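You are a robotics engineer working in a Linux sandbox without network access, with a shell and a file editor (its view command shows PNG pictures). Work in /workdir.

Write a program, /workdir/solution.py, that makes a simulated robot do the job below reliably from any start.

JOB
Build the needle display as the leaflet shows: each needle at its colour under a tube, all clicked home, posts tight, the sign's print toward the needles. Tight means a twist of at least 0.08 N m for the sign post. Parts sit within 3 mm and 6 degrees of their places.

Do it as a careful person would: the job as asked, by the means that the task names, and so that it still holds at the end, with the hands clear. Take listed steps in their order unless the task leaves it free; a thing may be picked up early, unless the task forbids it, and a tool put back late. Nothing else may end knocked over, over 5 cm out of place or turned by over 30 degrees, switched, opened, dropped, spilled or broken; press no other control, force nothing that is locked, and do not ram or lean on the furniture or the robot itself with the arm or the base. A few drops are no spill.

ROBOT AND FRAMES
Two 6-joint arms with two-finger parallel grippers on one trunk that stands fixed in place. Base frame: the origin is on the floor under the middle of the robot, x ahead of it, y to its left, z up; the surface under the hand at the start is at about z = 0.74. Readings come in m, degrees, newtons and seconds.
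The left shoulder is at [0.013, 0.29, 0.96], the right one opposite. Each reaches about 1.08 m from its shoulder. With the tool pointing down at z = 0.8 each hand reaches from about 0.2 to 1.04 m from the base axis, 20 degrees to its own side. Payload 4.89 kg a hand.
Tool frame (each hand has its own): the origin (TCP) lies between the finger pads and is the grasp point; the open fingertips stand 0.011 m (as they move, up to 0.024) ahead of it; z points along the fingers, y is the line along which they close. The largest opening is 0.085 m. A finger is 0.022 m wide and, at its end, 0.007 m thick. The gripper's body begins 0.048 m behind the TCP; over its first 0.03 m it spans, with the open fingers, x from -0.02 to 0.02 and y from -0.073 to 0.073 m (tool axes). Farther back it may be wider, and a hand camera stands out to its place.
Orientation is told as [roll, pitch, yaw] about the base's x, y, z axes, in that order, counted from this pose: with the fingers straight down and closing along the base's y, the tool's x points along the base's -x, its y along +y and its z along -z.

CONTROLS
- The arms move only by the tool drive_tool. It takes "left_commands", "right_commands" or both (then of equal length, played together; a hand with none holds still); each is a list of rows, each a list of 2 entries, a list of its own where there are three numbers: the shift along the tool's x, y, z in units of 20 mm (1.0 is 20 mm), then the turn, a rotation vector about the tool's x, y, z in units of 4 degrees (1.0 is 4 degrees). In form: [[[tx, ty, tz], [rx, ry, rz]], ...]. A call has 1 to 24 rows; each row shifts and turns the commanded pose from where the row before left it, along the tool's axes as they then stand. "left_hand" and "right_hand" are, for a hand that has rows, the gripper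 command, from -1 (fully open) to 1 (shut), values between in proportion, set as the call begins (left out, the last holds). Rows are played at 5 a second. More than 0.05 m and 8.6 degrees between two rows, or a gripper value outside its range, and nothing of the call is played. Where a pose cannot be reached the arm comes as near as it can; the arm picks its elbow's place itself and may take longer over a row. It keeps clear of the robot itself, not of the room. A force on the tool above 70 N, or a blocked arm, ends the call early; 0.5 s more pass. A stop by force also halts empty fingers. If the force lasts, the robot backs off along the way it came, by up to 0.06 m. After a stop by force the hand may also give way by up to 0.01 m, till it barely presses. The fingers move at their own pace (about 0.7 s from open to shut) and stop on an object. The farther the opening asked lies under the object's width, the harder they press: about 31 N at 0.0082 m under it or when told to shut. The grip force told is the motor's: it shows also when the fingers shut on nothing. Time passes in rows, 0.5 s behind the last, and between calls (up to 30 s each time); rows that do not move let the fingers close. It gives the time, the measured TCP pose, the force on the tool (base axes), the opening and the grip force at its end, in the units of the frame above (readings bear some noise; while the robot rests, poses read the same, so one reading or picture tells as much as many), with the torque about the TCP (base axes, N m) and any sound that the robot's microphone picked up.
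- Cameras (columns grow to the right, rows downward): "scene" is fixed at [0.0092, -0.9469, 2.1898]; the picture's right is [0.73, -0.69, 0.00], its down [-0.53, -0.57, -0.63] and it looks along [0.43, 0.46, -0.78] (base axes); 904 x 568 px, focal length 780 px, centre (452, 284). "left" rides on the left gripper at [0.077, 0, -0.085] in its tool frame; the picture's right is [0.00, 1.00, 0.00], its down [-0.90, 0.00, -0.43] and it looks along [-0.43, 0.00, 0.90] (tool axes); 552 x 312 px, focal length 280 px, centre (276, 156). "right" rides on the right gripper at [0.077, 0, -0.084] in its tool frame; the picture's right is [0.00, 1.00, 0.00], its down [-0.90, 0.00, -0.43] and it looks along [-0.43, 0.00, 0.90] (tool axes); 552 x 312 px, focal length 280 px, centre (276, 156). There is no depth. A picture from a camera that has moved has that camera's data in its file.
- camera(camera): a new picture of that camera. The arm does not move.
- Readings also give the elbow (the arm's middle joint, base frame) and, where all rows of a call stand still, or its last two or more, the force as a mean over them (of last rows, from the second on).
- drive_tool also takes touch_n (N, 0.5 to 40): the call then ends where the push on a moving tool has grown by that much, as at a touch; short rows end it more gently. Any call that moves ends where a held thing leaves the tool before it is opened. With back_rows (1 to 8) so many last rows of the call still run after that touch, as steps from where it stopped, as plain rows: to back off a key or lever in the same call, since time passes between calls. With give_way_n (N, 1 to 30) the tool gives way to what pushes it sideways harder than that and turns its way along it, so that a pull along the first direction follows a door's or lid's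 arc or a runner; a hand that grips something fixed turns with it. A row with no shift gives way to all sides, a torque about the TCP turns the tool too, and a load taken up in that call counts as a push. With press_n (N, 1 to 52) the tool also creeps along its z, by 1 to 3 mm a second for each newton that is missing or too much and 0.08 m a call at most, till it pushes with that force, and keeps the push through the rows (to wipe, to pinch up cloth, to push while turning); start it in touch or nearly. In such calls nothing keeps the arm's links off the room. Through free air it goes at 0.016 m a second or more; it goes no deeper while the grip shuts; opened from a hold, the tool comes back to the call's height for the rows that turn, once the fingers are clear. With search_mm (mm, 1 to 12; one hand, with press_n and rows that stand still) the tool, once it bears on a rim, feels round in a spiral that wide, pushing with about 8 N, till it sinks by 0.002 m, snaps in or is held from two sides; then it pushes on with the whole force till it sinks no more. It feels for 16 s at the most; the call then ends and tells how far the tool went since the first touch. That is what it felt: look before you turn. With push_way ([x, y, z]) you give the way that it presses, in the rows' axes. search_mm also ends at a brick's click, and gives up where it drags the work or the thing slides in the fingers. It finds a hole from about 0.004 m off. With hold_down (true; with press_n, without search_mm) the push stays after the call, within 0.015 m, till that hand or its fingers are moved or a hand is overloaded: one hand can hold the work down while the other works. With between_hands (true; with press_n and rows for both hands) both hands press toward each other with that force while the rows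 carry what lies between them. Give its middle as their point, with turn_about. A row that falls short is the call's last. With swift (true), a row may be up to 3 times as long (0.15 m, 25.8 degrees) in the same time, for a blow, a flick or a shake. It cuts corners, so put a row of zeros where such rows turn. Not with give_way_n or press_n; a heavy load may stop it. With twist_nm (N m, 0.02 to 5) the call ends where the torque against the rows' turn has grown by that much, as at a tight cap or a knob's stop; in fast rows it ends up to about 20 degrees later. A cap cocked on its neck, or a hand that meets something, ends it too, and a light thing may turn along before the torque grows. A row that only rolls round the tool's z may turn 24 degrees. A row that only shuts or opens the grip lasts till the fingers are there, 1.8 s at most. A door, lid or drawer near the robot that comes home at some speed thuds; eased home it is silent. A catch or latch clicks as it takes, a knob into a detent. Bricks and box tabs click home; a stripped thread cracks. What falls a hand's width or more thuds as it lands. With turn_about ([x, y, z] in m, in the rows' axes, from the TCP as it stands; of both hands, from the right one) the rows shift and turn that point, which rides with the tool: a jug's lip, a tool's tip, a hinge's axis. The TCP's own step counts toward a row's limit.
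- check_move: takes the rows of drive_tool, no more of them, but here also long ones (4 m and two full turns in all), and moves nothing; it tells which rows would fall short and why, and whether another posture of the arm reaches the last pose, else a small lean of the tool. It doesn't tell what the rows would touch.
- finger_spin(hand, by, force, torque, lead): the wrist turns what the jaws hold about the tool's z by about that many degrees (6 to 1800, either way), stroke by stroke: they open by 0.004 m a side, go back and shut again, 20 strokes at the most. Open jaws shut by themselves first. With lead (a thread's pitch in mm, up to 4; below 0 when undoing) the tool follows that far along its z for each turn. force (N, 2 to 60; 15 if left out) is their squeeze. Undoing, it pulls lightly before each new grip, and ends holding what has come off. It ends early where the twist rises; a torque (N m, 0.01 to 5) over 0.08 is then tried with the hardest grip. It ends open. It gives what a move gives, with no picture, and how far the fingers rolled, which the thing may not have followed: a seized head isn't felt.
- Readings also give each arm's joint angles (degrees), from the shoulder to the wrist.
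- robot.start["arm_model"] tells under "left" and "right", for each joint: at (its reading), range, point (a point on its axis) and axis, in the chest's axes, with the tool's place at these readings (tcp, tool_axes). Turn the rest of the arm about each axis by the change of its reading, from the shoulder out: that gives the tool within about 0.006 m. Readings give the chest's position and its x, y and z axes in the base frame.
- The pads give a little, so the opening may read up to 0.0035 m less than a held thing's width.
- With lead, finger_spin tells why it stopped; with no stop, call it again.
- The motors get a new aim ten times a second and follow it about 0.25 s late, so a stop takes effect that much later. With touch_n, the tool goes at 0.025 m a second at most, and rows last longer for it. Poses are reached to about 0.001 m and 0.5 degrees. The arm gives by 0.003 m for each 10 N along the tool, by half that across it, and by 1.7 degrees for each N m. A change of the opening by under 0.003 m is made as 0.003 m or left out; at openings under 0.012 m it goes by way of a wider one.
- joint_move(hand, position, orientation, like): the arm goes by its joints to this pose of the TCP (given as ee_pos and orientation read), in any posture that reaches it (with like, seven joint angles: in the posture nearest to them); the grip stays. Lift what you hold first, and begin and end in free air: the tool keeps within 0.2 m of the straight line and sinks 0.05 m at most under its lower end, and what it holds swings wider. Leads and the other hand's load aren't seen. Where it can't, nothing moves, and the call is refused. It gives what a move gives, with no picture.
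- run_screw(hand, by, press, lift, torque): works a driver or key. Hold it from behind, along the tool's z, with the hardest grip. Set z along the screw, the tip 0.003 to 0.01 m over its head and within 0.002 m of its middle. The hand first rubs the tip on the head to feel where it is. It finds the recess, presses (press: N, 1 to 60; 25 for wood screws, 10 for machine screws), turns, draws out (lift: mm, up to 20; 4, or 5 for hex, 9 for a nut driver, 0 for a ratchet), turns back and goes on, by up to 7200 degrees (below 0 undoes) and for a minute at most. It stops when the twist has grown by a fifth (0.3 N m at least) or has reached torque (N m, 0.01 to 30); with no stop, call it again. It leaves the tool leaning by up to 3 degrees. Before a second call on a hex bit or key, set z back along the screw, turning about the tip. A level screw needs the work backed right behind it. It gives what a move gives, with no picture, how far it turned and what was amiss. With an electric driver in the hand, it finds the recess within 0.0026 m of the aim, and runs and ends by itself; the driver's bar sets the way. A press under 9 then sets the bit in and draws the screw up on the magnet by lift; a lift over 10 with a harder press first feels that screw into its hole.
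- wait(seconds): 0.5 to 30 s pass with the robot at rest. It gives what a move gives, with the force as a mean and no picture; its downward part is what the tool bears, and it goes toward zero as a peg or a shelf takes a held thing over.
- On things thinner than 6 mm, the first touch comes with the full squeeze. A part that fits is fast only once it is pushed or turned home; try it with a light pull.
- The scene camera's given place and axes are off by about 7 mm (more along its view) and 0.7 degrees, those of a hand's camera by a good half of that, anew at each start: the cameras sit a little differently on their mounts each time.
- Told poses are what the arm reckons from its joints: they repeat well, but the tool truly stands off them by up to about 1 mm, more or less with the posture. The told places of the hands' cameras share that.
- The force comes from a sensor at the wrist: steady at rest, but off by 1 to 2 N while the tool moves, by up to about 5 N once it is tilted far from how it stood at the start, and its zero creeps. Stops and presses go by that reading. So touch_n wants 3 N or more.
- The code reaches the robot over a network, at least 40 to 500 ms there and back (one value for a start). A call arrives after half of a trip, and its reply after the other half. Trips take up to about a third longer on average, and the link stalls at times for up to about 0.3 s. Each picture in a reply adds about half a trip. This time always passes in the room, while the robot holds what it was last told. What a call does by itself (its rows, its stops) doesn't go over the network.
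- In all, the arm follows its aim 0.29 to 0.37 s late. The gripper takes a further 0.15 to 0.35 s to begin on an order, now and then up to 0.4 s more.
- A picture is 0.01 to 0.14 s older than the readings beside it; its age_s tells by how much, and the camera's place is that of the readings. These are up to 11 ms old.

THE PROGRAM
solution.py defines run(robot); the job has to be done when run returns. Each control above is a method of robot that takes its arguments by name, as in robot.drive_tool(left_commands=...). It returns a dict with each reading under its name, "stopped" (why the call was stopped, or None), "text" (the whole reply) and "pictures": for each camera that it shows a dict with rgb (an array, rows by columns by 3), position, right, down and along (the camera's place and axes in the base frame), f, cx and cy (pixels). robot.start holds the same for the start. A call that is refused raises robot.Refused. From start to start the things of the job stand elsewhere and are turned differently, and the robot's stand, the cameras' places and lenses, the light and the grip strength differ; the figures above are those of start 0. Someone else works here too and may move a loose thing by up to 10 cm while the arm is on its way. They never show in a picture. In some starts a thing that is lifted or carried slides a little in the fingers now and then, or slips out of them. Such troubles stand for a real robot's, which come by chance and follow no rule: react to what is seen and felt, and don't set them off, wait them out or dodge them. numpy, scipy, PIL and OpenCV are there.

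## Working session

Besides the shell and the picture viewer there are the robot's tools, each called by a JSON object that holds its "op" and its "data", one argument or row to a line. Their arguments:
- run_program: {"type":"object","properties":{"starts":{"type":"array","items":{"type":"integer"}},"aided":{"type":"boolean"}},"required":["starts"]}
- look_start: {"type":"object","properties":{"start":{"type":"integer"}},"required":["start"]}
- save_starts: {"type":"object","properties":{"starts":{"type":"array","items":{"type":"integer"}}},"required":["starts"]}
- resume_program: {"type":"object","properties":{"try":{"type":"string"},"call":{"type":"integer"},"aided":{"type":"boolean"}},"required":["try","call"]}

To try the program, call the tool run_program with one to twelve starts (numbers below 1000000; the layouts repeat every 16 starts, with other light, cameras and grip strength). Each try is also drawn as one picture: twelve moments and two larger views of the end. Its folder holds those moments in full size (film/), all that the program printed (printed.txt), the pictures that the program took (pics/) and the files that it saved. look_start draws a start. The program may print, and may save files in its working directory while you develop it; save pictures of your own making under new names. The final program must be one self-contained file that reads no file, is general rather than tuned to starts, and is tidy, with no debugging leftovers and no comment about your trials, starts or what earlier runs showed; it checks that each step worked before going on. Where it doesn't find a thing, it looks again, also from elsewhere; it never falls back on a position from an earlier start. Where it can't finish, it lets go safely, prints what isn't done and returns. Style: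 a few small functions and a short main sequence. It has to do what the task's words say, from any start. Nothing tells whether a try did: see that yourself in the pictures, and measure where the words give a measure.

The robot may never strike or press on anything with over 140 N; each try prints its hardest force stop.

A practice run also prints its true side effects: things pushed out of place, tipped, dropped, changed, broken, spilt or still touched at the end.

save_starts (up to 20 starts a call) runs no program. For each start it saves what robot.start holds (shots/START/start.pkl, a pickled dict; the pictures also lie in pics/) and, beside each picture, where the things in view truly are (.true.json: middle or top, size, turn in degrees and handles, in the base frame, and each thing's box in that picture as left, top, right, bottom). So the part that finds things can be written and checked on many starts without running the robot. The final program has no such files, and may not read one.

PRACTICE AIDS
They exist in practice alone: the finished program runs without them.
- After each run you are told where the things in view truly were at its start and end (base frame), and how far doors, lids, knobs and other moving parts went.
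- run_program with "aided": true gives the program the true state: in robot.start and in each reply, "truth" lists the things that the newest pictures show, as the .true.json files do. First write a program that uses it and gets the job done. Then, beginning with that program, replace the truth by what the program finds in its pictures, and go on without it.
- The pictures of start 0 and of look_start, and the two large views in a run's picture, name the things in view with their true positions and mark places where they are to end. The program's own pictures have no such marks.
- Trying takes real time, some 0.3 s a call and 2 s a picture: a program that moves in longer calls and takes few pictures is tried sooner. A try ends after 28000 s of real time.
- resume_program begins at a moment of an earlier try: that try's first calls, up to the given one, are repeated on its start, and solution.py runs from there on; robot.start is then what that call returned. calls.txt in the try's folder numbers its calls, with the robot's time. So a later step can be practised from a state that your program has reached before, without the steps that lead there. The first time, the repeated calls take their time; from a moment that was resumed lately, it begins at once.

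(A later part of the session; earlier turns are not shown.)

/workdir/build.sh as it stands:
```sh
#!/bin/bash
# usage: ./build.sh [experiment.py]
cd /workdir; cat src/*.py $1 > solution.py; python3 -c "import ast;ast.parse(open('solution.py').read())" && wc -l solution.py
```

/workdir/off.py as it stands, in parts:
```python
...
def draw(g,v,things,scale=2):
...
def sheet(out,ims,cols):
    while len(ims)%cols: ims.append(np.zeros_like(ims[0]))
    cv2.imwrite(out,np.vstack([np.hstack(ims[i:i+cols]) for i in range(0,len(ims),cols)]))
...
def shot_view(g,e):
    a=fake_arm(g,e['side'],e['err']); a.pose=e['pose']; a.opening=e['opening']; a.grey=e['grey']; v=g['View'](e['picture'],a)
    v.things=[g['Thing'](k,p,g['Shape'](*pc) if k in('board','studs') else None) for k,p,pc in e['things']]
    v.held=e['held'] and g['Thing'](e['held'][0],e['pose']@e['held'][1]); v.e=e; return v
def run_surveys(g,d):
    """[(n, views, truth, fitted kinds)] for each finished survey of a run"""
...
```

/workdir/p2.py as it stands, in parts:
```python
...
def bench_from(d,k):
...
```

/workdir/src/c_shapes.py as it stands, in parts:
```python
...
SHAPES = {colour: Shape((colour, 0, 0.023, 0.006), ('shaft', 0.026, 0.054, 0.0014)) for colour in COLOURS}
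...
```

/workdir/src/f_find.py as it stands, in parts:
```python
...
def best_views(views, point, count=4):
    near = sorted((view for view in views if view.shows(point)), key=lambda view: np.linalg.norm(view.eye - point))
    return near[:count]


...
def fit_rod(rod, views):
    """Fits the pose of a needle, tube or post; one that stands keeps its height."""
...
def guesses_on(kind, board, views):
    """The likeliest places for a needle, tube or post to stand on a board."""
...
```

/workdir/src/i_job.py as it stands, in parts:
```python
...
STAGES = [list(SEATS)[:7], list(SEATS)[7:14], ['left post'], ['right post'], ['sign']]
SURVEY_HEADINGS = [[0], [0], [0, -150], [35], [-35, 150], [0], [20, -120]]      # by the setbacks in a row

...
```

```bash
cd /workdir && cat exp/debug.py brief.py par.sh f1.py off.py wb.py; cat exp/e9.py
```

```text
# ======== DEBUG (not in the final file)
import pickle, time, re
LOG=open('log.txt','w'); SHOTS=[]; STATE={'n':0}
def say(*a): print(*a,file=LOG,flush=True)
def r_(v,k=1000,d=1): return str(np.round(np.asarray(v,float)*k,d).tolist()).replace(' ','')
class Spy:
    def __init__(self,robot): self.r=robot; self.start=robot.start; self.Refused=robot.Refused
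    def drive_tool(self,**k):
        STATE['n']+=1; STATE['reply']=r=self.r.drive_tool(**k); return r
    def camera(self,**k):
        STATE['n']+=1; STATE['shot']=r=self.r.camera(**k); return r
_drive=Arm.drive
def drive(self,poses,opening=None,**o):
    try: return _drive(self,poses,opening,**o)
    finally:
        r=STATE['reply']; extra=[l for l in r['text'].split('\n') if not l.startswith(('left','right','chest','t:','stopped'))]
        st=(r['stopped'] or '').split(';')[0].replace('stopped in ','').replace('the force on the tool changed by as much as was asked','TOUCH').replace('it sank and bears again, or is held from two sides','SANK')
        if o and 'swift' not in o or st or extra or opening is not None and len(poses)==1:
            say('   #%d'%STATE['n'],self.side[0],'t%.0f'%r['t'],{k:v for k,v in o.items() if k!='push_way'} or ('grip',opening),'off',r_(self.pose[:3,3]-poses[-1][:3,3]),'%.1fdeg'%apart(self.pose,poses[-1])[1],'F',r_(self.force,1),'T',r_(r[self.side+'_wrist_torque'],1,2),'gap %.1f'%(self.opening*1000),re.sub(r' \(\w+ hand\)','',st),*[e.replace('tool went since the first touch','went') for e in extra])
Arm.drive=drive
_look=Arm.look
def look(self):
    v=_look(self); shot=STATE['shot']; p=shot['pictures'][self.side]; STATE['truth']=shot.get('truth') or []
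    SHOTS.append(dict(n=STATE['n'],side=self.side,picture={k:p[k] for k in ('rgb','position','right','down','along','f','cx','cy')},pose=self.pose,opening=self.opening,truth=STATE['truth'],err=self.camera_error,grey=self.grey,held=self.held and (self.held.kind,self.held.pose),things=[(t.kind,t.pose,t.shape.pieces) for t in STATE['bench'].things()]))
    if self.held: say('  held',vs_truth(self.held.kind,self.pose@self.held.pose))
    return v
Arm.look=look
def vs_truth(kind,pose):
    c=apply(pose,SHAPES[kind].length/2*UP); T=[t for t in STATE.get('truth',[]) if {'post':'sign post','sign':'header'}.get(kind,kind) in t['name']]
    if not T: return '(no truth)'
    t=min(T,key=lambda t:np.linalg.norm(c-t['centre']))
    return 'err %s tilt %.0f/%s'%(r_(c-t['centre'],d=0).replace('.0',''),np.degrees(np.arccos(np.clip(pose[2,2],-1,1))),t['tilt']) if np.linalg.norm(c-t['centre'])<.03 else '(no truth)'
def wrap(name,before=None,after=None):
    f=globals()[name]
    def g(*a,**k):
        m=before and before(*a,**k)
        try: r=f(*a,**k)
        except Trouble as e: say('  !! #%d'%STATE['n'],name,e); raise
        if after: after(r,m,*a,**k)
        return r
    g.__name__=name; globals()[name]=g
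_init=Bench.__init__
def init(self,robot): _init(self,robot); STATE['bench']=self
Bench.__init__=init
def tilt_(T): return np.degrees(np.arccos(np.clip(-T[2,2],-1,1)))
def chosen(r,m,b,names):
    p,name=r
    say('#%d'%STATE['n'],'choose',name.replace(' ','_'),p.arm.side,p.action.__name__,'from',r_(p.part.anchor,d=0),'stand' if p.part.standing else 'lie','lean %.0f w %.0f merit %.1f'%(tilt_(p.grasp.pose),1000*p.grasp.width,1000*p.merit))
wrap('survey',after=lambda r,m,b,*a:say('#%d survey'%STATE['n'],' '.join('%s%.0f'%(t.kind[:2],100*t.score)+('' if t.standing or t.kind=='tube' else '_'+r_(t.anchor,d=0).replace('.0','')) for t in b.loose),r_(b.base[:2,3])))
wrap('choose',after=chosen)
wrap('look_closely',lambda b,p:p.part.pose,lambda r,m,b,p:say('  close %.2f'%p.part.score,'moved',r_(p.part.pose[:3,3]-m[:3,3]),'%.1fdeg'%apart(m,p.part.pose)[1],vs_truth(p.part.kind,p.part.pose),'' if r else 'REPLAN'))
wrap('find_base',lambda b,a,s:b.base,lambda r,m,b,a,s:say('  base moved',r_((inverse(m)@b.base)[:2,3]),'yaw %.2f'%np.degrees(np.arctan2(b.base[1,0],b.base[0,0]))))
for _n in ('click_home','find_hole','slip_on'): wrap(_n,after=lambda r,m,a,tool:say('  home' if r else '  !! NOT HOME',r_(a.pose[:3,3]-tool[:3,3])))
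wrap('best_stroke',after=lambda w,m,*a:say('  stroke lean %.0f rows %d'%(tilt_(w[0]),len(w))))
wrap('inspect',after=lambda r,m,b:say('  inspected'))
for _n in ('pick_up','lay_down','travel','tighten','look_at','insert','put_aside','fill','drag','park','free_hand'): wrap(_n)
_run=run
def run(robot):
    try: _run(Spy(robot))
    finally:
        pickle.dump(SHOTS,open('shots.pkl','wb')); print('cpu %.0f'%time.process_time())
import sys,re
for d in sys.argv[1:]:
    print('==',d); out=[]; last=''
    for l in open(d+'/log.txt'):
        l=l.rstrip()
        m=re.match(r'#(\d+) choose (\w+) (\w+) (\w+) from (\S+) (\w+) lean (\d+) w (\d+) merit (\S+)',l)
        if m:
            nm=m[2].split('_'); out.append('\n#%s %s %s%s%s m%s'%(m[1],nm[0][:2]+nm[-1][0].upper(),m[3][0].upper(),'~w'+m[8]+':' if m[4]=='lay_down' else 'DRAG' if m[4]=='drag' else '|' if m[6]=='stand' else '_',m[7],m[9])); continue
        m=re.search(r'close (\S+) .*?(err (\S+)|no truth)',l)
        if m: out.append('c%s%s%s'%(m[1][1:],m[3] or '','RE' if 'REPLAN' in l else '')); continue
        m=re.search(r'held err (\S+) tilt (\d+)/(\d+)',l)
        if m: out.append('h%s%s'%(m[1],'' if abs(int(m[2])-int(m[3]))<3 else '/%s'%m[3])); continue
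        m=re.search(r'base moved \[(\S+),(\S+)\]',l)
        if m and max(abs(float(m[1])),abs(float(m[2])))>2.9: out.append('B[%s,%s]'%(m[1],m[2]))
        m=re.match(r"\s+#(\d+) \w t\d+ (\{.*?\}) off \[(\S+),(\S+),(\S+)\] (\S+)deg F \[(\S+),(\S+),(\S+)\].*gap (\S+)(.*)",l)
        if m:
            o=eval(m[2]); t=m[11]; c='*' if 'snap' in t else ''
            if 'search_mm' in o: out.append('S%s%s%s'%('' if 'SANK' in t else '?',m[5],c))
            elif 'twist_nm' in o: out.append('T%s'%(re.search(r'row (\d+)',t)[1] if 'row' in t else '.'))
            elif o.get('touch_n',0)>8: out.append('P%s%s'%('' if 'TOUCH' in t else '?',c))
            elif 'TOUCH' in t: out.append('t%s%s'%(m[5],c))
            continue
        m=re.search(r'home (\S+)',l)
        if m: out.append('H'+m[1]); continue
        if '!!' in l:
            w=l.split(None,3)[-1]
            if w!=last: out.append('\n'+l.strip())
            last=w; continue
        if 'survey' in l: out.append('\n'+l); last=''
        if 'stroke' in l: out.append(l.strip())
    print(' '.join(out))
#!/bin/bash
(python3 $1 0 17 18 20 24 25 > /tmp/a.txt 2>&1 &  python3 $1 26 27 29 30 31 > /tmp/b.txt 2>&1; wait); cat /tmp/a.txt /tmp/b.txt
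from off import *
G=globals(); load_src(G)
import time,sys,os
exec(os.environ.get('X',''))
for s in map(int,sys.argv[1:]):
    V,T=survey_views(G,s); plan=from_above(V); t0=time.time()
    class Rb: start=pickle.load(open(f'shots/{s%16}/start.pkl','rb'))
    b=Bench(Rb); b.base=best_base(V); b.fixtures=[find_leaflet(plan)]+find_boards(plan,V); b.loose=find_sign(plan,V)
    p=[t for t in T if 'sign post' in t['name']]
    if len(p)<2:
        a=np.radians(p[0]['yaw']); c=np.array(p[0]['centre']); T+=[dict(name='sign post',centre=c+k*.06*np.array([np.cos(a),np.sin(a),0])) for k in (1,-1)]
    o=[]
    for k,n in [('tube',7),('post',2)]+[(c,1) for c in COLOURS[::-1]]:
        F=find_parts(b,V,plan,k); b.loose+=F[:n]; w=k[:2]+':'
        for i,r in enumerate(F):
            c=apply(r.pose,[0,0,r.shape.length/2]); d=min((c-t['centre'] for t in T if (k if k!='post' else 'sign post') in t['name']),key=np.linalg.norm)*1000; e=np.linalg.norm(d)
            w+=('|' if i==n else ' ')+'%.0f'%(100*r.score)+('s' if r.standing and k=='tube' else '')+('' if i>=n and e>8 else '(BAD)' if e>8 else '(%.0f)'%e if e>2.5 else '')
        o.append(w+('MISS' if len(F)<n else ''))
    print(s,'%.0fs'%(time.time()-t0),' '.join(o).replace(': ',':'),flush=True)
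    pickle.dump(([(t.kind,t.pose,t.shape.pieces) for t in b.fixtures+b.loose],b.base,(np.abs(plan) < [0.08, 0.08, 0.35]).all(-1)),open(f'view/w{s}.pkl','wb'))
"""offline helpers"""
import pickle,json,glob,types,numpy as np,cv2
def raw_views(s,side):
    """all pictures of this arm in order: list of dict(rgb,position,...)"""
    out=[]
    for f in sorted(glob.glob(f'sv/{s}/pics/*_{side}.json'))[1:]:
        j=json.load(open(f)); j['rgb']=cv2.imread(f[:-5]+'.png')[...,::-1].copy(); out.append(j)
    return out
def truth(s): return pickle.load(open(f'sv/{s}/cal.pkl','rb'))['truth']
def all_truth(s):
    T=list(truth(s))
    for f in sorted(glob.glob(f'sv/{s}/[nt]*.pkl')):
        for t in pickle.load(open(f,'rb'))['truth'] or []:
            if not any(t['name']==u['name'] and np.linalg.norm(np.subtract(t['centre'],u['centre']))<.004 for u in T): T.append(t)
    return T
def load_src(g):
    for f in sorted(glob.glob('src/*.py')): exec(compile(open(f).read(),f,'exec'),g)
def fake_arm(g,side,err=None): return types.SimpleNamespace(side=side,grey=None,opening=.085,camera_error=np.zeros(6) if err is None else err,pose=None)
def mkview(g,p,arm):
    T=np.eye(4); T[:3,:3]=np.stack([p['right'],p['down'],p['along']],1); T[:3,3]=p['position']
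    C=np.eye(4); C[:3,:3]=np.array([[0,1,0],[-.9014,0,-.4329],[-.4329,0,.9014]]).T; C[:3,3]=[.077,0,-.085]
    arm.pose=T@np.linalg.inv(C); return g['View'](p,arm)
def views_of(g,s,side):
    err,base=pickle.load(open('sv/cal.pkl','rb'))[s,side]; arm=fake_arm(g,side,err)
    return [mkview(g,p,arm) for p in raw_views(s,side)],base
def draw(g,v,things,scale=2):
    im=cv2.resize(np.clip(v.rgb*170,0,255).astype(np.uint8)[...,::-1],None,fx=scale,fy=scale,interpolation=cv2.INTER_CUBIC)
    for t in things:
        e=g['apply'](np.linalg.inv(t.pose),v.eye)
        for paint,(p,st,a,b) in t.shape.rims:
            m=((p-e)*a).sum(1)*((p-e)*b).sum(1)<0
            for q,d in zip(p[m],st[m]):
                u=(v.pixels(g['apply'](t.pose,[q-d*.25,q+d*.25]))+.5)*scale-.5
                if np.abs(u).max()<4000: cv2.line(im,tuple(np.int32(u[0]*8)),tuple(np.int32(u[1]*8)),(0,255,0),1,cv2.LINE_AA,3)
    return im
def sheet(out,ims,cols):
    while len(ims)%cols: ims.append(np.zeros_like(ims[0]))
    cv2.imwrite(out,np.vstack([np.hstack(ims[i:i+cols]) for i in range(0,len(ims),cols)]))
def survey_views(g,s):
    d=pickle.load(open(f'ns/{s}/survey.pkl','rb')); arms={k:fake_arm(g,k,e) for k,e in d['err'].items()}; V=[]
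    for e in d['log'][:d['n']]:
        a=arms[e['side']]; a.pose=e['pose']; a.opening=e['opening']; V.append(g['View'](e['picture'],a))
    T=list(d['truth'])
    for e in d['log']:
        for t in e['truth'] or []:
            if not any(t['name']==u['name'] and np.linalg.norm(np.subtract(t['centre'],u['centre']))<.004 for u in T): T.append(t)
    return V,T
def shot_view(g,e):
    a=fake_arm(g,e['side'],e['err']); a.pose=e['pose']; a.opening=e['opening']; a.grey=e['grey']; v=g['View'](e['picture'],a)
    v.things=[g['Thing'](k,p,g['Shape'](*pc) if k in('board','studs') else None) for k,p,pc in e['things']]
    v.held=e['held'] and g['Thing'](e['held'][0],e['pose']@e['held'][1]); v.e=e; return v
def run_surveys(g,d):
    """[(n, views, truth, fitted kinds)] for each finished survey of a run"""
    import re
    S=pickle.load(open(d+'/shots.pkl','rb')); out=[]
    for n in [int(m[1]) for m in re.finditer(r'^#(\d+) survey',open(d+'/log.txt').read(),re.M)]:
        E=[e for e in S if e['n']<=n][-18 if out else -24:]
        for e in E: e['err']=[f['err'] for f in S if f['side']==e['side']][-1]
        T=[]
        for e in E:
            for t in e['truth']:
                if not any(t['name']==u['name'] and np.linalg.norm(np.subtract(t['centre'],u['centre']))<.004 for u in T): T.append(t)
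        after=([e for e in S if e['n']>n] or [E[-1]])[0]
        out.append((n,E,T,after))
    return out
from off import *
G=globals(); load_src(G)
import sys,time
np.set_printoptions(precision=3,suppress=True,linewidth=170)
def load_bench(f,s):
    class Rb: start=pickle.load(open(f'shots/{s%16}/start.pkl','rb'))
    b=Bench(Rb); F,L,P,b.base,b.bare,b.fitted=pickle.load(open(f,'rb'))
    b.fixtures=[Thing(k,p,Shape(*pc) if k in('board','studs') else None) for k,p,pc in F]; b.loose=[Thing(*t) for t in L]; b.pegs=[Thing(*t) for t in P]
    return b
def why(arm,pose,opening,things):
    a=arm.joints(pose)
    if a is None: return 'unreach'
    tool,links=arm.skeleton(a); hand=hand_spheres(opening); links=np.vstack([np.linspace(*links[:2],6),links[2:]])
    S=np.concatenate([np.c_[apply(tool,hand[:,:3]),hand[:,3]],np.c_[links,np.full(len(links),.062)]])
    o=[((t.distance(S[:,:3])-S[:,3]).min(),t.kind,(t.distance(S[:,:3])-S[:,3]).argmin()) for t in things]+[((S[:,2]-TABLE-S[:,3]).min(),'table',(S[:,2]-S[:,3]).argmin())]
    return ' '.join('%s %.0f %s'%(k,1000*d,hand[i].round(3).tolist() if i<len(hand) else 'link%d'%(i-len(hand))) for d,k,i in sorted(o)[:3])

def _run(robot):
    bench=Bench(robot); survey(bench,0)
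    rng=np.random.default_rng(int(abs(robot.start['left_ee_pos'][0])*1e5))
    def take(name):
        for _ in range(3):
            plan,name=choose(bench,[name]); find_base(bench,plan.arm,plan.goal)
            if look_closely(bench,plan): break
        pick_up(bench,plan); return plan
    def drop(plan):
        arm=plan.arm; tool=raised(bench.base@plan.goal@inverse(arm.held.pose),HANDLING[arm.held.kind].rise)
        way=route(arm,tool,arm.opening,bench.things()); arm.drive(way[:max(1,int(len(way)*rng.uniform(.3,1)))])
        arm.held=None; arm.grip(.05); free_hand(bench,arm)
    def first():
        plan=take('left post'); a=rng.uniform(0,6.3); e=rng.uniform(1.5,3.2)*np.array([np.cos(a),np.sin(a),0])/1000; say('  injected',r_(e))
        tool=hover(bench,plan.arm,plan.goal); find_hole(plan.arm,shift(e)@tool); plan.arm.move(raised(tool,.055),.005); put_aside(bench,plan.arm); bench.loose.pop()
    for step in (first,lambda:drop(take('right post')),lambda:drop(take('sign'))):
        if not worked(robot,step):
            for arm in bench.arms: worked(robot,free_hand,bench,arm)
    survey(bench,0); bench.arms[0].look()
```

```bash
cd /workdir && export OMP_NUM_THREADS=1 && cp -r src src_018 && sed -i 's/\[20, -120\]/[20, -150]/' src/i_job.py && time ./par.sh f1.py
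```

```text
0 31s tu:64 61 60(3) 59(3) 57 56 56 po:78 75 or:61 pu:54 bl:38 gr:54 ye:67 pi:50 wh:64
17 31s tu:73 70 70 67(3) 64 62(3) 52s po:77 70 or:73 pu:51 bl:43 gr:56 ye:74 pi:51 wh:62
18 32s tu:63 62 61 61(3) 59s 57 54 po:75 69 or:65 pu:47 bl:44 gr:49 ye:58 pi:51 wh:53
20 35s tu:67(3) 64(3) 63 62(3) 61 59 52s po:78 77 or:61 pu:47 bl:46 gr:49 ye:58 pi:46 wh:48
24 36s tu:68 67 66 64 63 58 51s po:74 73 or:71 pu:44 bl:39 gr:48 ye:67 pi:50 wh:57
25 32s tu:74 65 62 60 57s 57 56s po:72 63 or:62 pu:52 bl:47 gr:59 ye:61 pi:48 wh:55
26 31s tu:63 63 61 61 60(3) 60(3) 55s po:78 76 or:62 pu:48 bl:49 gr:56 ye:68 pi:52 wh:65
27 30s tu:66 62 60 59(3) 54 53s 51s po:73 72(3) or:61 pu:45 bl:38 gr:48 ye:59 pi:47 wh:50
29 34s tu:69(4) 69(3) 69(3) 65(3) 61s(3) 59 57s(3) po:76(3) 65(3) or:65 pu:46 bl:50 gr:54 ye:61 pi:52 wh:56
30 32s tu:65 63 63 62 58 58 48s po:62 57 or:65 pu:51 bl:52 gr:56 ye:64 pi:48 wh:56
31 37s tu:64 61 60 58 57 56s 54s po:73 73 or:58 pu:48 bl:37 gr:51 ye:55 pi:51 wh:51
real	3m30.666s
user	6m16.186s
sys	0m3.067s
```

```bash
cd /workdir && cat f2.py f3.py p2.py pd.py; ls runs | tail -30
```

```text
"""needle finder on the surveys after drops"""
from off import *
G=globals(); load_src(G)
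import sys,time,os
exec(os.environ.get('X',''))
for arg in sys.argv[1:]:
    d,kinds,lim=arg.split(':')
    R=run_surveys(G,'runs/'+d); leaf=[t for t in shot_view(G,R[0][3]).things if t.kind=='leaflet']
    for n,E,T,after in R[eval('slice(%s)'%lim)]:
        V=[shot_view(G,e) for e in E]; others=leaf+find_boards(from_above(V),V)+[t for t in shot_view(G,after).things if t.kind not in kinds.split(',')+['leaflet','board','studs']]; base=best_base(V)
        o=[]; [v.hide(apply(base,LABEL_STRIP),3) for v in V]
        for kind in kinds.split(','):
            t0=time.time(); F=find_rods(V,kind,1,others); tr=[t for t in T if kind in t['name']]; others+=F
            o.append(kind[:2]+' '+' '.join('%.2f %s'%(r.score,np.round(1000*(apply(r.pose,.027*UP)-tr[0]['centre'])).astype(int).tolist() if tr else '?') for r in F)+' (%.0fs)'%(time.time()-t0))
        print(d,n,*o,flush=True)
"""post finder on surveys"""
from pd import *
import os
exec(os.environ.get('X',''))
for a in sys.argv[1:]:
    d,k=a.split(':'); V,T,th=get(d,int(k)); base=best_base(V); [v.hide(apply(base,LABEL_STRIP),3) for v in V]
    others=[t for t in th if t.kind!='post' or near(t.pose,base@SEATS['left post'][1],.01,5)]; t0=time.time()
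    if d.startswith('017') and k=='1': others=[t for t in others if t.kind!='sign']
    G['LEAST_SCORE']['post']=.12
    F=find_rods(V,'post',2,others); F=[r for r in F if r.standing and r.score>.3]; hide_posts(V,others+F); F+=find_rods(V,'post',3,others+F); tr=[t for t in T if 'sign post' in t['name']]
    print(a,'%.0fs'%(time.time()-t0),*['%.2f%s%s'%(r.score,'|' if r.standing else '_%.0f'%np.degrees(np.arctan2(r.pose[1,2],r.pose[0,2])),np.int32(1000*apply(r.pose,.06*UP)).tolist()) for r in F],'   T',*[np.int32(1000*np.array(t['centre'])).tolist() for t in tr],flush=True)
"""finder + planner on a recorded survey"""
from off import *
G=globals(); load_src(G)
import sys,time,re
np.set_printoptions(precision=3,suppress=True,linewidth=150)
def bench_from(d,k):
    n,E,T,after=run_surveys(G,'runs/'+d)[k]; s=int(d.split('start')[1])
    class Rb: start=pickle.load(open(f'shots/{s%16}/start.pkl','rb'))
    b=Bench(Rb); V=[shot_view(G,e) for e in E]; old=shot_view(G,after).things
    for name,(kind,seat) in SEATS.items():
        if any(t.kind==kind and near(t.pose,old[0].pose@shift(-.036,0,0)@seat,1e-6,1e-3) for t in old): b.fitted[name]=kind,seat
    b.pegs=[t for t in old if t.kind=='peg']
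    for a in b.arms: a.camera_error=np.ones(6)
    G['sweep']=lambda b,a,h:[v for v in V if v.e['side']==a.side]
    survey(b,0); return b,V,T
def show(p,name):
    return '%s %s %s m%.1f w%.0f tilt%.0f'%(name,p.action.__name__,p.arm.side[0],1000*p.merit,1000*p.grasp.width,np.degrees(np.arccos(-(p.part.pose@p.grasp.pose)[2,2])))
def play(b,stages):
    for names in stages:
        for _ in range(20):
            if not b.lacking(names): break
            t0=time.time()
            try: p,name=choose(b,b.lacking(names))
            except Trouble as e: print('   !!',e); return
            print('  ',show(p,name),'%.0fs'%(time.time()-t0),flush=True)
            if p.action is insert: b.loose.remove(p.part); b.fitted[name]=SEATS[name]
            else: p.part.pose=p.goal
if __name__=='__main__':
  for arg in sys.argv[1:]:
    d,k,st=arg.split(':'); t0=time.time(); b,V,T=bench_from(d,int(k))
    print(d,k,'%.0fs'%(time.time()-t0),' '.join('%s%.0f'%(t.kind[:2],100*t.score) for t in b.loose),[(t.kind,t.anchor) for t in b.loose if not t.standing and t.kind!='tube'])
    play(b,[STAGES[int(c)] for c in st])
"""post dataset"""
from wb import *
def lying(c,yaw,pitch=0): return shift(c)@turn('yz',[90-pitch,yaw+90])@shift(0,0,-.06)
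LY={('017_start34',1):[lying((1.019,-.169,.748),153),lying((.73,-.442,.748),-91)],
    ('017_start35',1):[lying((.963,-.052,.748),-150)],
    ('017_start38',1):[lying((.673,-.282,.748),-29),lying((.864,-.141,.772),-167)],
    ('017_start48',1):[lying((.671,-.22,.748),30),lying((.969,-.297,.754),-157,5)],
    ('016_start45',2):[lying((.971,.148,.748),121)],('016_start45',4):[lying((.971,.148,.748),121)]}
def get(d,k):
    n,E,T,after=run_surveys(G,'runs/'+d)[k]; return [shot_view(G,e) for e in E],T,shot_view(G,after).things
if __name__=='__main__':
    ims=[]
    for (d,k),P in list(LY.items())[:-1]:
        V,T,th=get(d,k)
        for p in P:
            row=[]
            for v in best_views(V,apply(p,.06*UP),3):
                a,b=np.mgrid[-.02:.02:.0003,-.015:.135:.0003]; side=unit(np.cross(p[:3,2],apply(p,.06*UP)-v.eye))
                Q=p[:3,3]+a[...,None]*side+b[...,None]*p[:3,2]
                row.append(np.uint8(np.nan_to_num(np.stack([v.sample(v.rgb[...,c],Q) for c in (2,1,0)],-1)*170).clip(0,255)))
            ims+=row+[row[0]*0]*(3-len(row))
    sheet('view/w.png',ims,3)
013_start26
013_start27
013_start29
013_start30
013_start31
014_start31
015_start32
015_start34
015_start37
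015_start40
015_start41
015_start45
016_start33
016_start34
016_start35
016_start36
016_start37
016_start38
016_start39
016_start41
016_start42
016_start43
016_start44
016_start45
017_start34
017_start35
017_start38
017_start46
017_start47
017_start48
```

```bash
cd /workdir && export OMP_NUM_THREADS=1 && sed -i 's/survey(b,0)/survey(b,[0])/' p2.py && sed -i 's/survey(bench,0)/survey(bench,[0])/g' exp/e9.py && (python3 p2.py 017_start34:1:23 017_start35:1:23 017_start38:1:23 016_start45:2:23 > /tmp/a.txt 2>&1 & python3 p2.py 017_start46:1:23 017_start47:1:23 017_start48:1:23 016_start45:4:23 > /tmp/b.txt 2>&1; wait); cat /tmp/a.txt /tmp/b.txt
```

```text
017_start34 1 28s si76 tu65 tu65 tu64 tu64 tu62 tu61 tu58 po45 or71 pu51 bl43 gr54 ye64 pi49 wh61 [('sign', array([0.994, 0.04 , 0.75 ])), ('post', array([ 0.725, -0.443,  0.748]))]
   left post insert r m7.0 w16 tilt45 0s
   !! no part for the right post is to be seen, or to be got at
017_start35 1 29s si73 tu71 tu69 tu59 tu58 tu55 tu54 tu52 po55 po43 or66 pu49 bl41 gr49 ye71 pi55 wh61 [('sign', array([ 0.752, -0.045,  0.75 ])), ('post', array([ 0.965, -0.051,  0.752]))]
   left post insert r m7.2 w16 tilt25 1s
   right post lay_down l m2.9 w16 tilt20 7s
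   right post insert l m7.0 w16 tilt52 0s
017_start38 1 31s tu65 tu65 tu63 tu62 tu57 tu53 po67 po55 or68 pu45 bl41 gr48 ye59 pi50 wh56 [('post', array([ 0.866, -0.145,  0.773])), ('post', array([ 0.671, -0.284,  0.751]))]
   left post insert r m7.1 w16 tilt50 1s
   right post lay_down r m4.1 w16 tilt0 7s
   right post insert r m6.2 w16 tilt38 1s
016_start45 2 12s si74 po25 [('post', array([0.955, 0.145, 0.754]))]
   right post lay_down l m4.0 w16 tilt20 5s
   right post insert l m6.2 w16 tilt38 0s
017_start46 1 28s tu67 tu64 tu64 tu62 tu59 tu51 or59 pu43 bl37 gr43 ye52 pi42 wh48 []
   !! no part for the left post is to be seen, or to be got at
017_start47 1 27s tu62 tu61 tu57 tu52 tu49 po74 po70 or55 pu41 bl33 gr44 ye48 pi47 wh47 []
   left post insert r m7.3 w16 tilt25 2s
   right post insert r m7.5 w16 tilt15 2s
017_start48 1 37s si58 tu61 tu61 tu56 tu55 tu55 tu55 tu53 po61 po45 or55 pu43 bl29 gr46 ye56 pi48 wh53 [('sign', array([ 0.895, -0.098,  0.75 ])), ('post', array([ 0.966, -0.299,  0.755])), ('post', array([ 0.67 , -0.226,  0.748]))]
   left post insert r m7.2 w16 tilt52 1s
   right post lay_down r m3.9 w16 tilt6 6s
   right post insert r m6.3 w16 tilt38 1s
016_start45 4 12s si66 po23 [('post', array([0.966, 0.148, 0.751]))]
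   right post lay_down l m4.0 w16 tilt20 5s
   right post insert l m7.1 w16 tilt45 0s
```

```bash
cd /workdir && export OMP_NUM_THREADS=1 && cat ortho.py && python3 ortho.py 017_start34:1 017_start46:1 017_start47:1 017_start38:1 && for s in 34 38 46 47; do echo $s; tail -n 25 runs/017_start$s/printed.txt | cut -c1-200; done; ls runs/017_start46
```

```text
from wb import *
def ortho(V,z=.752,x=(.58,1.12),y=(-.55,.25),px=.001):
    P=np.stack([*np.mgrid[x[1]:x[0]:-px,y[1]:y[0]:-px]],-1); P=np.concatenate([P,np.full(P.shape[:2]+(1,),z)],-1)
    out=np.zeros(P.shape); bestd=np.full(P.shape[:2],9.)
    for v in V:
        d=np.linalg.norm((P-v.eye)[...,:2],axis=-1); ok=np.isfinite(v.sample(v.tint[...,0],P))&(d<bestd)
        out[ok]=np.stack([v.sample(v.rgb[...,k],P[ok]) for k in range(3)],-1); bestd[ok]=d[ok]
    return np.uint8(np.nan_to_num(out*170).clip(0,255))[...,::-1].copy()
if __name__=='__main__':
    ims=[]
    for a in sys.argv[1:]:
        d,k=a.split(':'); n,E,T,after=run_surveys(G,'runs/'+d)[int(k)]; im=ortho([shot_view(G,e) for e in E]); cv2.putText(im,a,(5,15),0,.5,(0,0,255)); ims.append(im)
    sheet('view/w.png',ims,2)
34
cpu 111
38
cpu 115
46
cpu 109
47
cpu 106
calls.txt
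film
film.png
log.txt
pics
printed.txt
shots.pkl
solution.py
```

View /workdir/view/w.png

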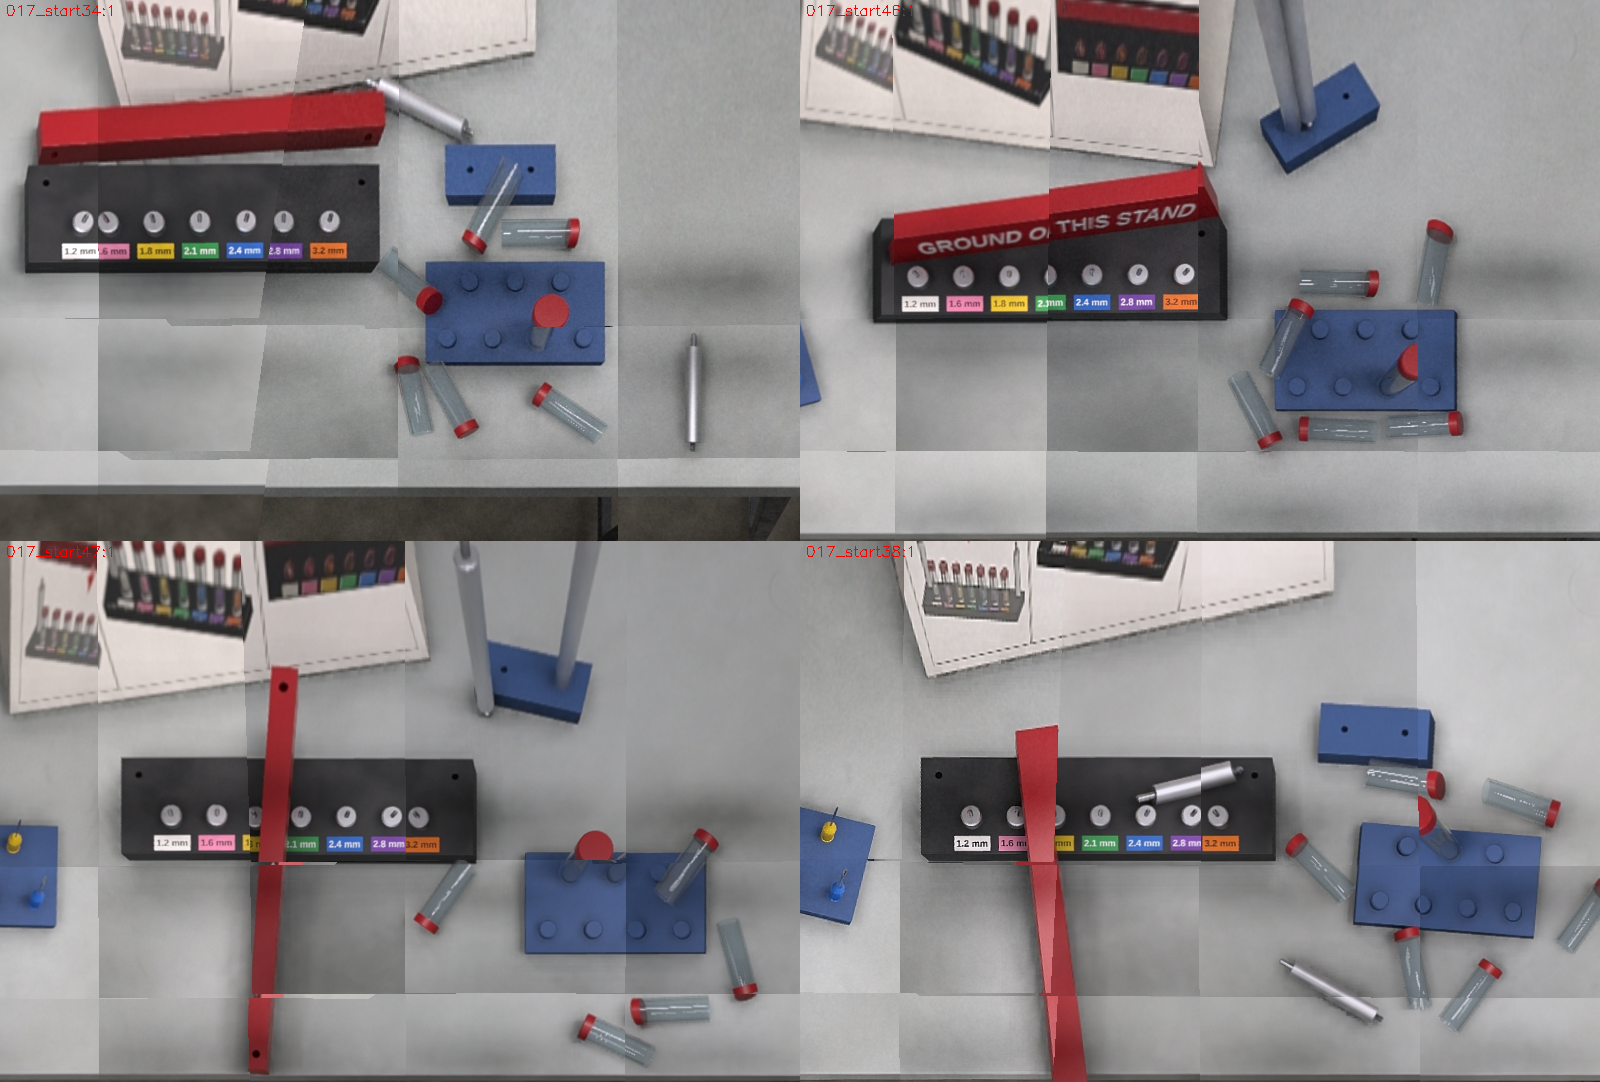

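```bash
cd /workdir && export OMP_NUM_THREADS=1 && python3 brief.py runs/017_start46 && cat > t15.py <<'E'
from p2 import *
b,V,T=bench_from('017_start46',1)
print([(t['name'],t['centre'],t['tilt']) for t in T if 'post' in t['name'] or 'header' in t['name']])
print([(t.kind,t.anchor) for t in b.fixtures])
bd=[t for t in b.fixtures if t.shape is SHAPES['post board']]
n,E,T,after=run_surveys(G,'runs/017_start46')[1]; V=[shot_view(G,e) for e in E]
p=np.array([1.01,-.26,.8])
sheet('view/w.png',[draw(G,v,b.fixtures,1) for v in best_views(V,p,6)],3)
for x in bd:
  for r in guesses_on('post',x,V): print(r.anchor,r.score,fit_rod(r,best_views(V,r.anchor)).score,r.anchor)
E
python3 t15.py
```

```text
== runs/017_start46

#53 survey si66 tu65 tu63 tu63 tu62 tu61 tu59 tu51 po46 po37 or53 pu43 bl36 gr44 ye52 pi45 wh49 [814.2,0.9] 
#53 leP R|25 m7.2 c.44[1,1,-0] t10.9 t6.0 H[0.0,1.3,0.0] t8.0 
#82 riP R|25 m7.4 c.48 
#96 siS L|25 m6.9 c.78[0,-0,0] 
#158 survey tu67 tu64 tu64 tu62 tu59 tu51 po26_[982,132,748] or60 pu44 bl36 gr43 ye54 pi42 wh49 [813.6,0.8]
[('header sign', [0.88, -0.004, 0.781], 0), ('sign post', [0.982, -0.236, 0.806], 11)]
[('leaflet', array([1.067, 0.171, 0.876])), ('board', array([0.746, 0.328, 0.746])), ('studs', array([0.746, 0.328, 0.749])), ('board', array([ 0.761, -0.314,  0.746])), ('studs', array([ 0.761, -0.314,  0.749])), ('board', array([ 1.008, -0.269,  0.746]))]
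[ 0.99  -0.253  0.802] 0.26351172311175763 0.21071524776689632 [ 0.99  -0.253  0.802]
[ 1.005 -0.23   0.802] 0.2192041251592377 0.18019275605227356 [ 1.012 -0.232  0.802]
[ 0.97  -0.235  0.802] 0.21627421600888974 0.1859207839048625 [ 0.967 -0.233  0.802]
[ 1.01  -0.255  0.802] 0.14918956956882715 0.18389876869904606 [ 1.005 -0.254  0.802]
```

View /workdir/view/w.png

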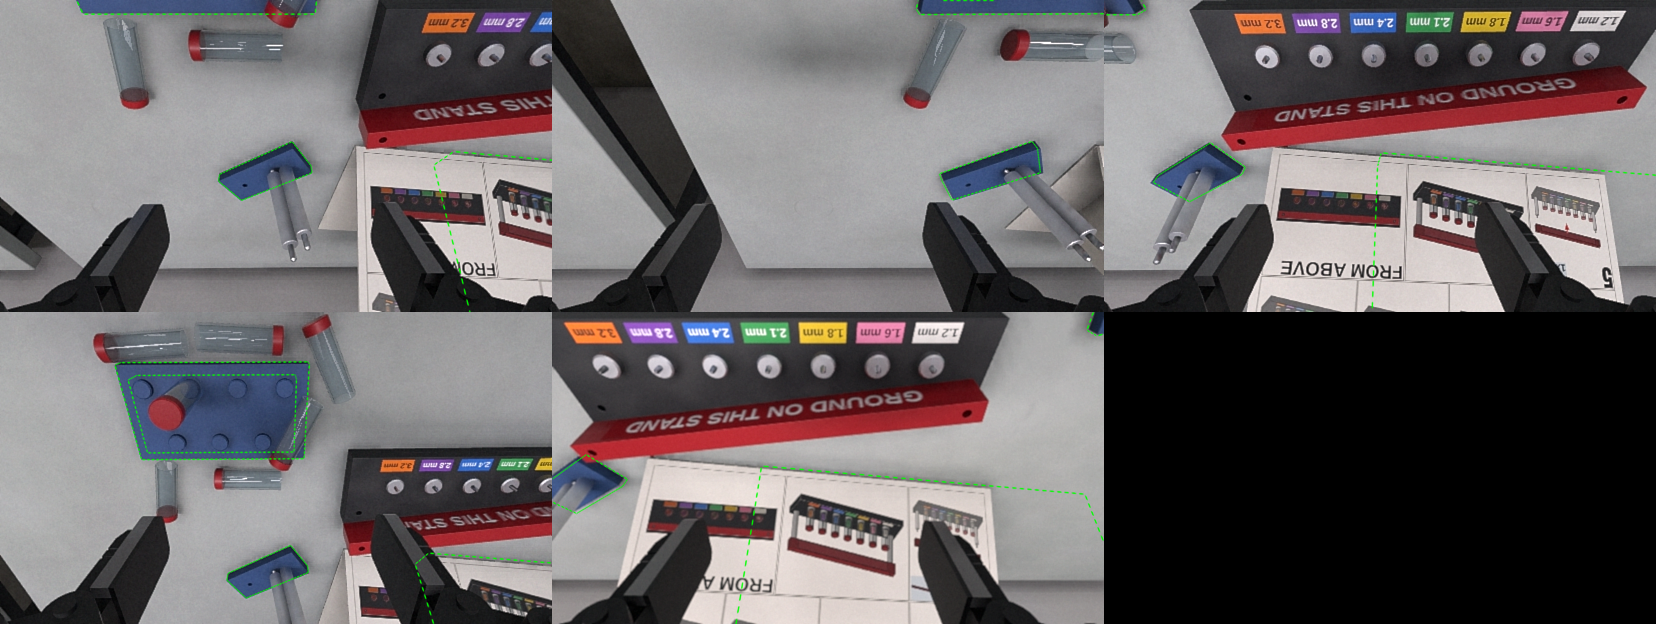

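```bash
cd /workdir && ./build.sh exp/debug.py
```

```text
1500 solution.py
```

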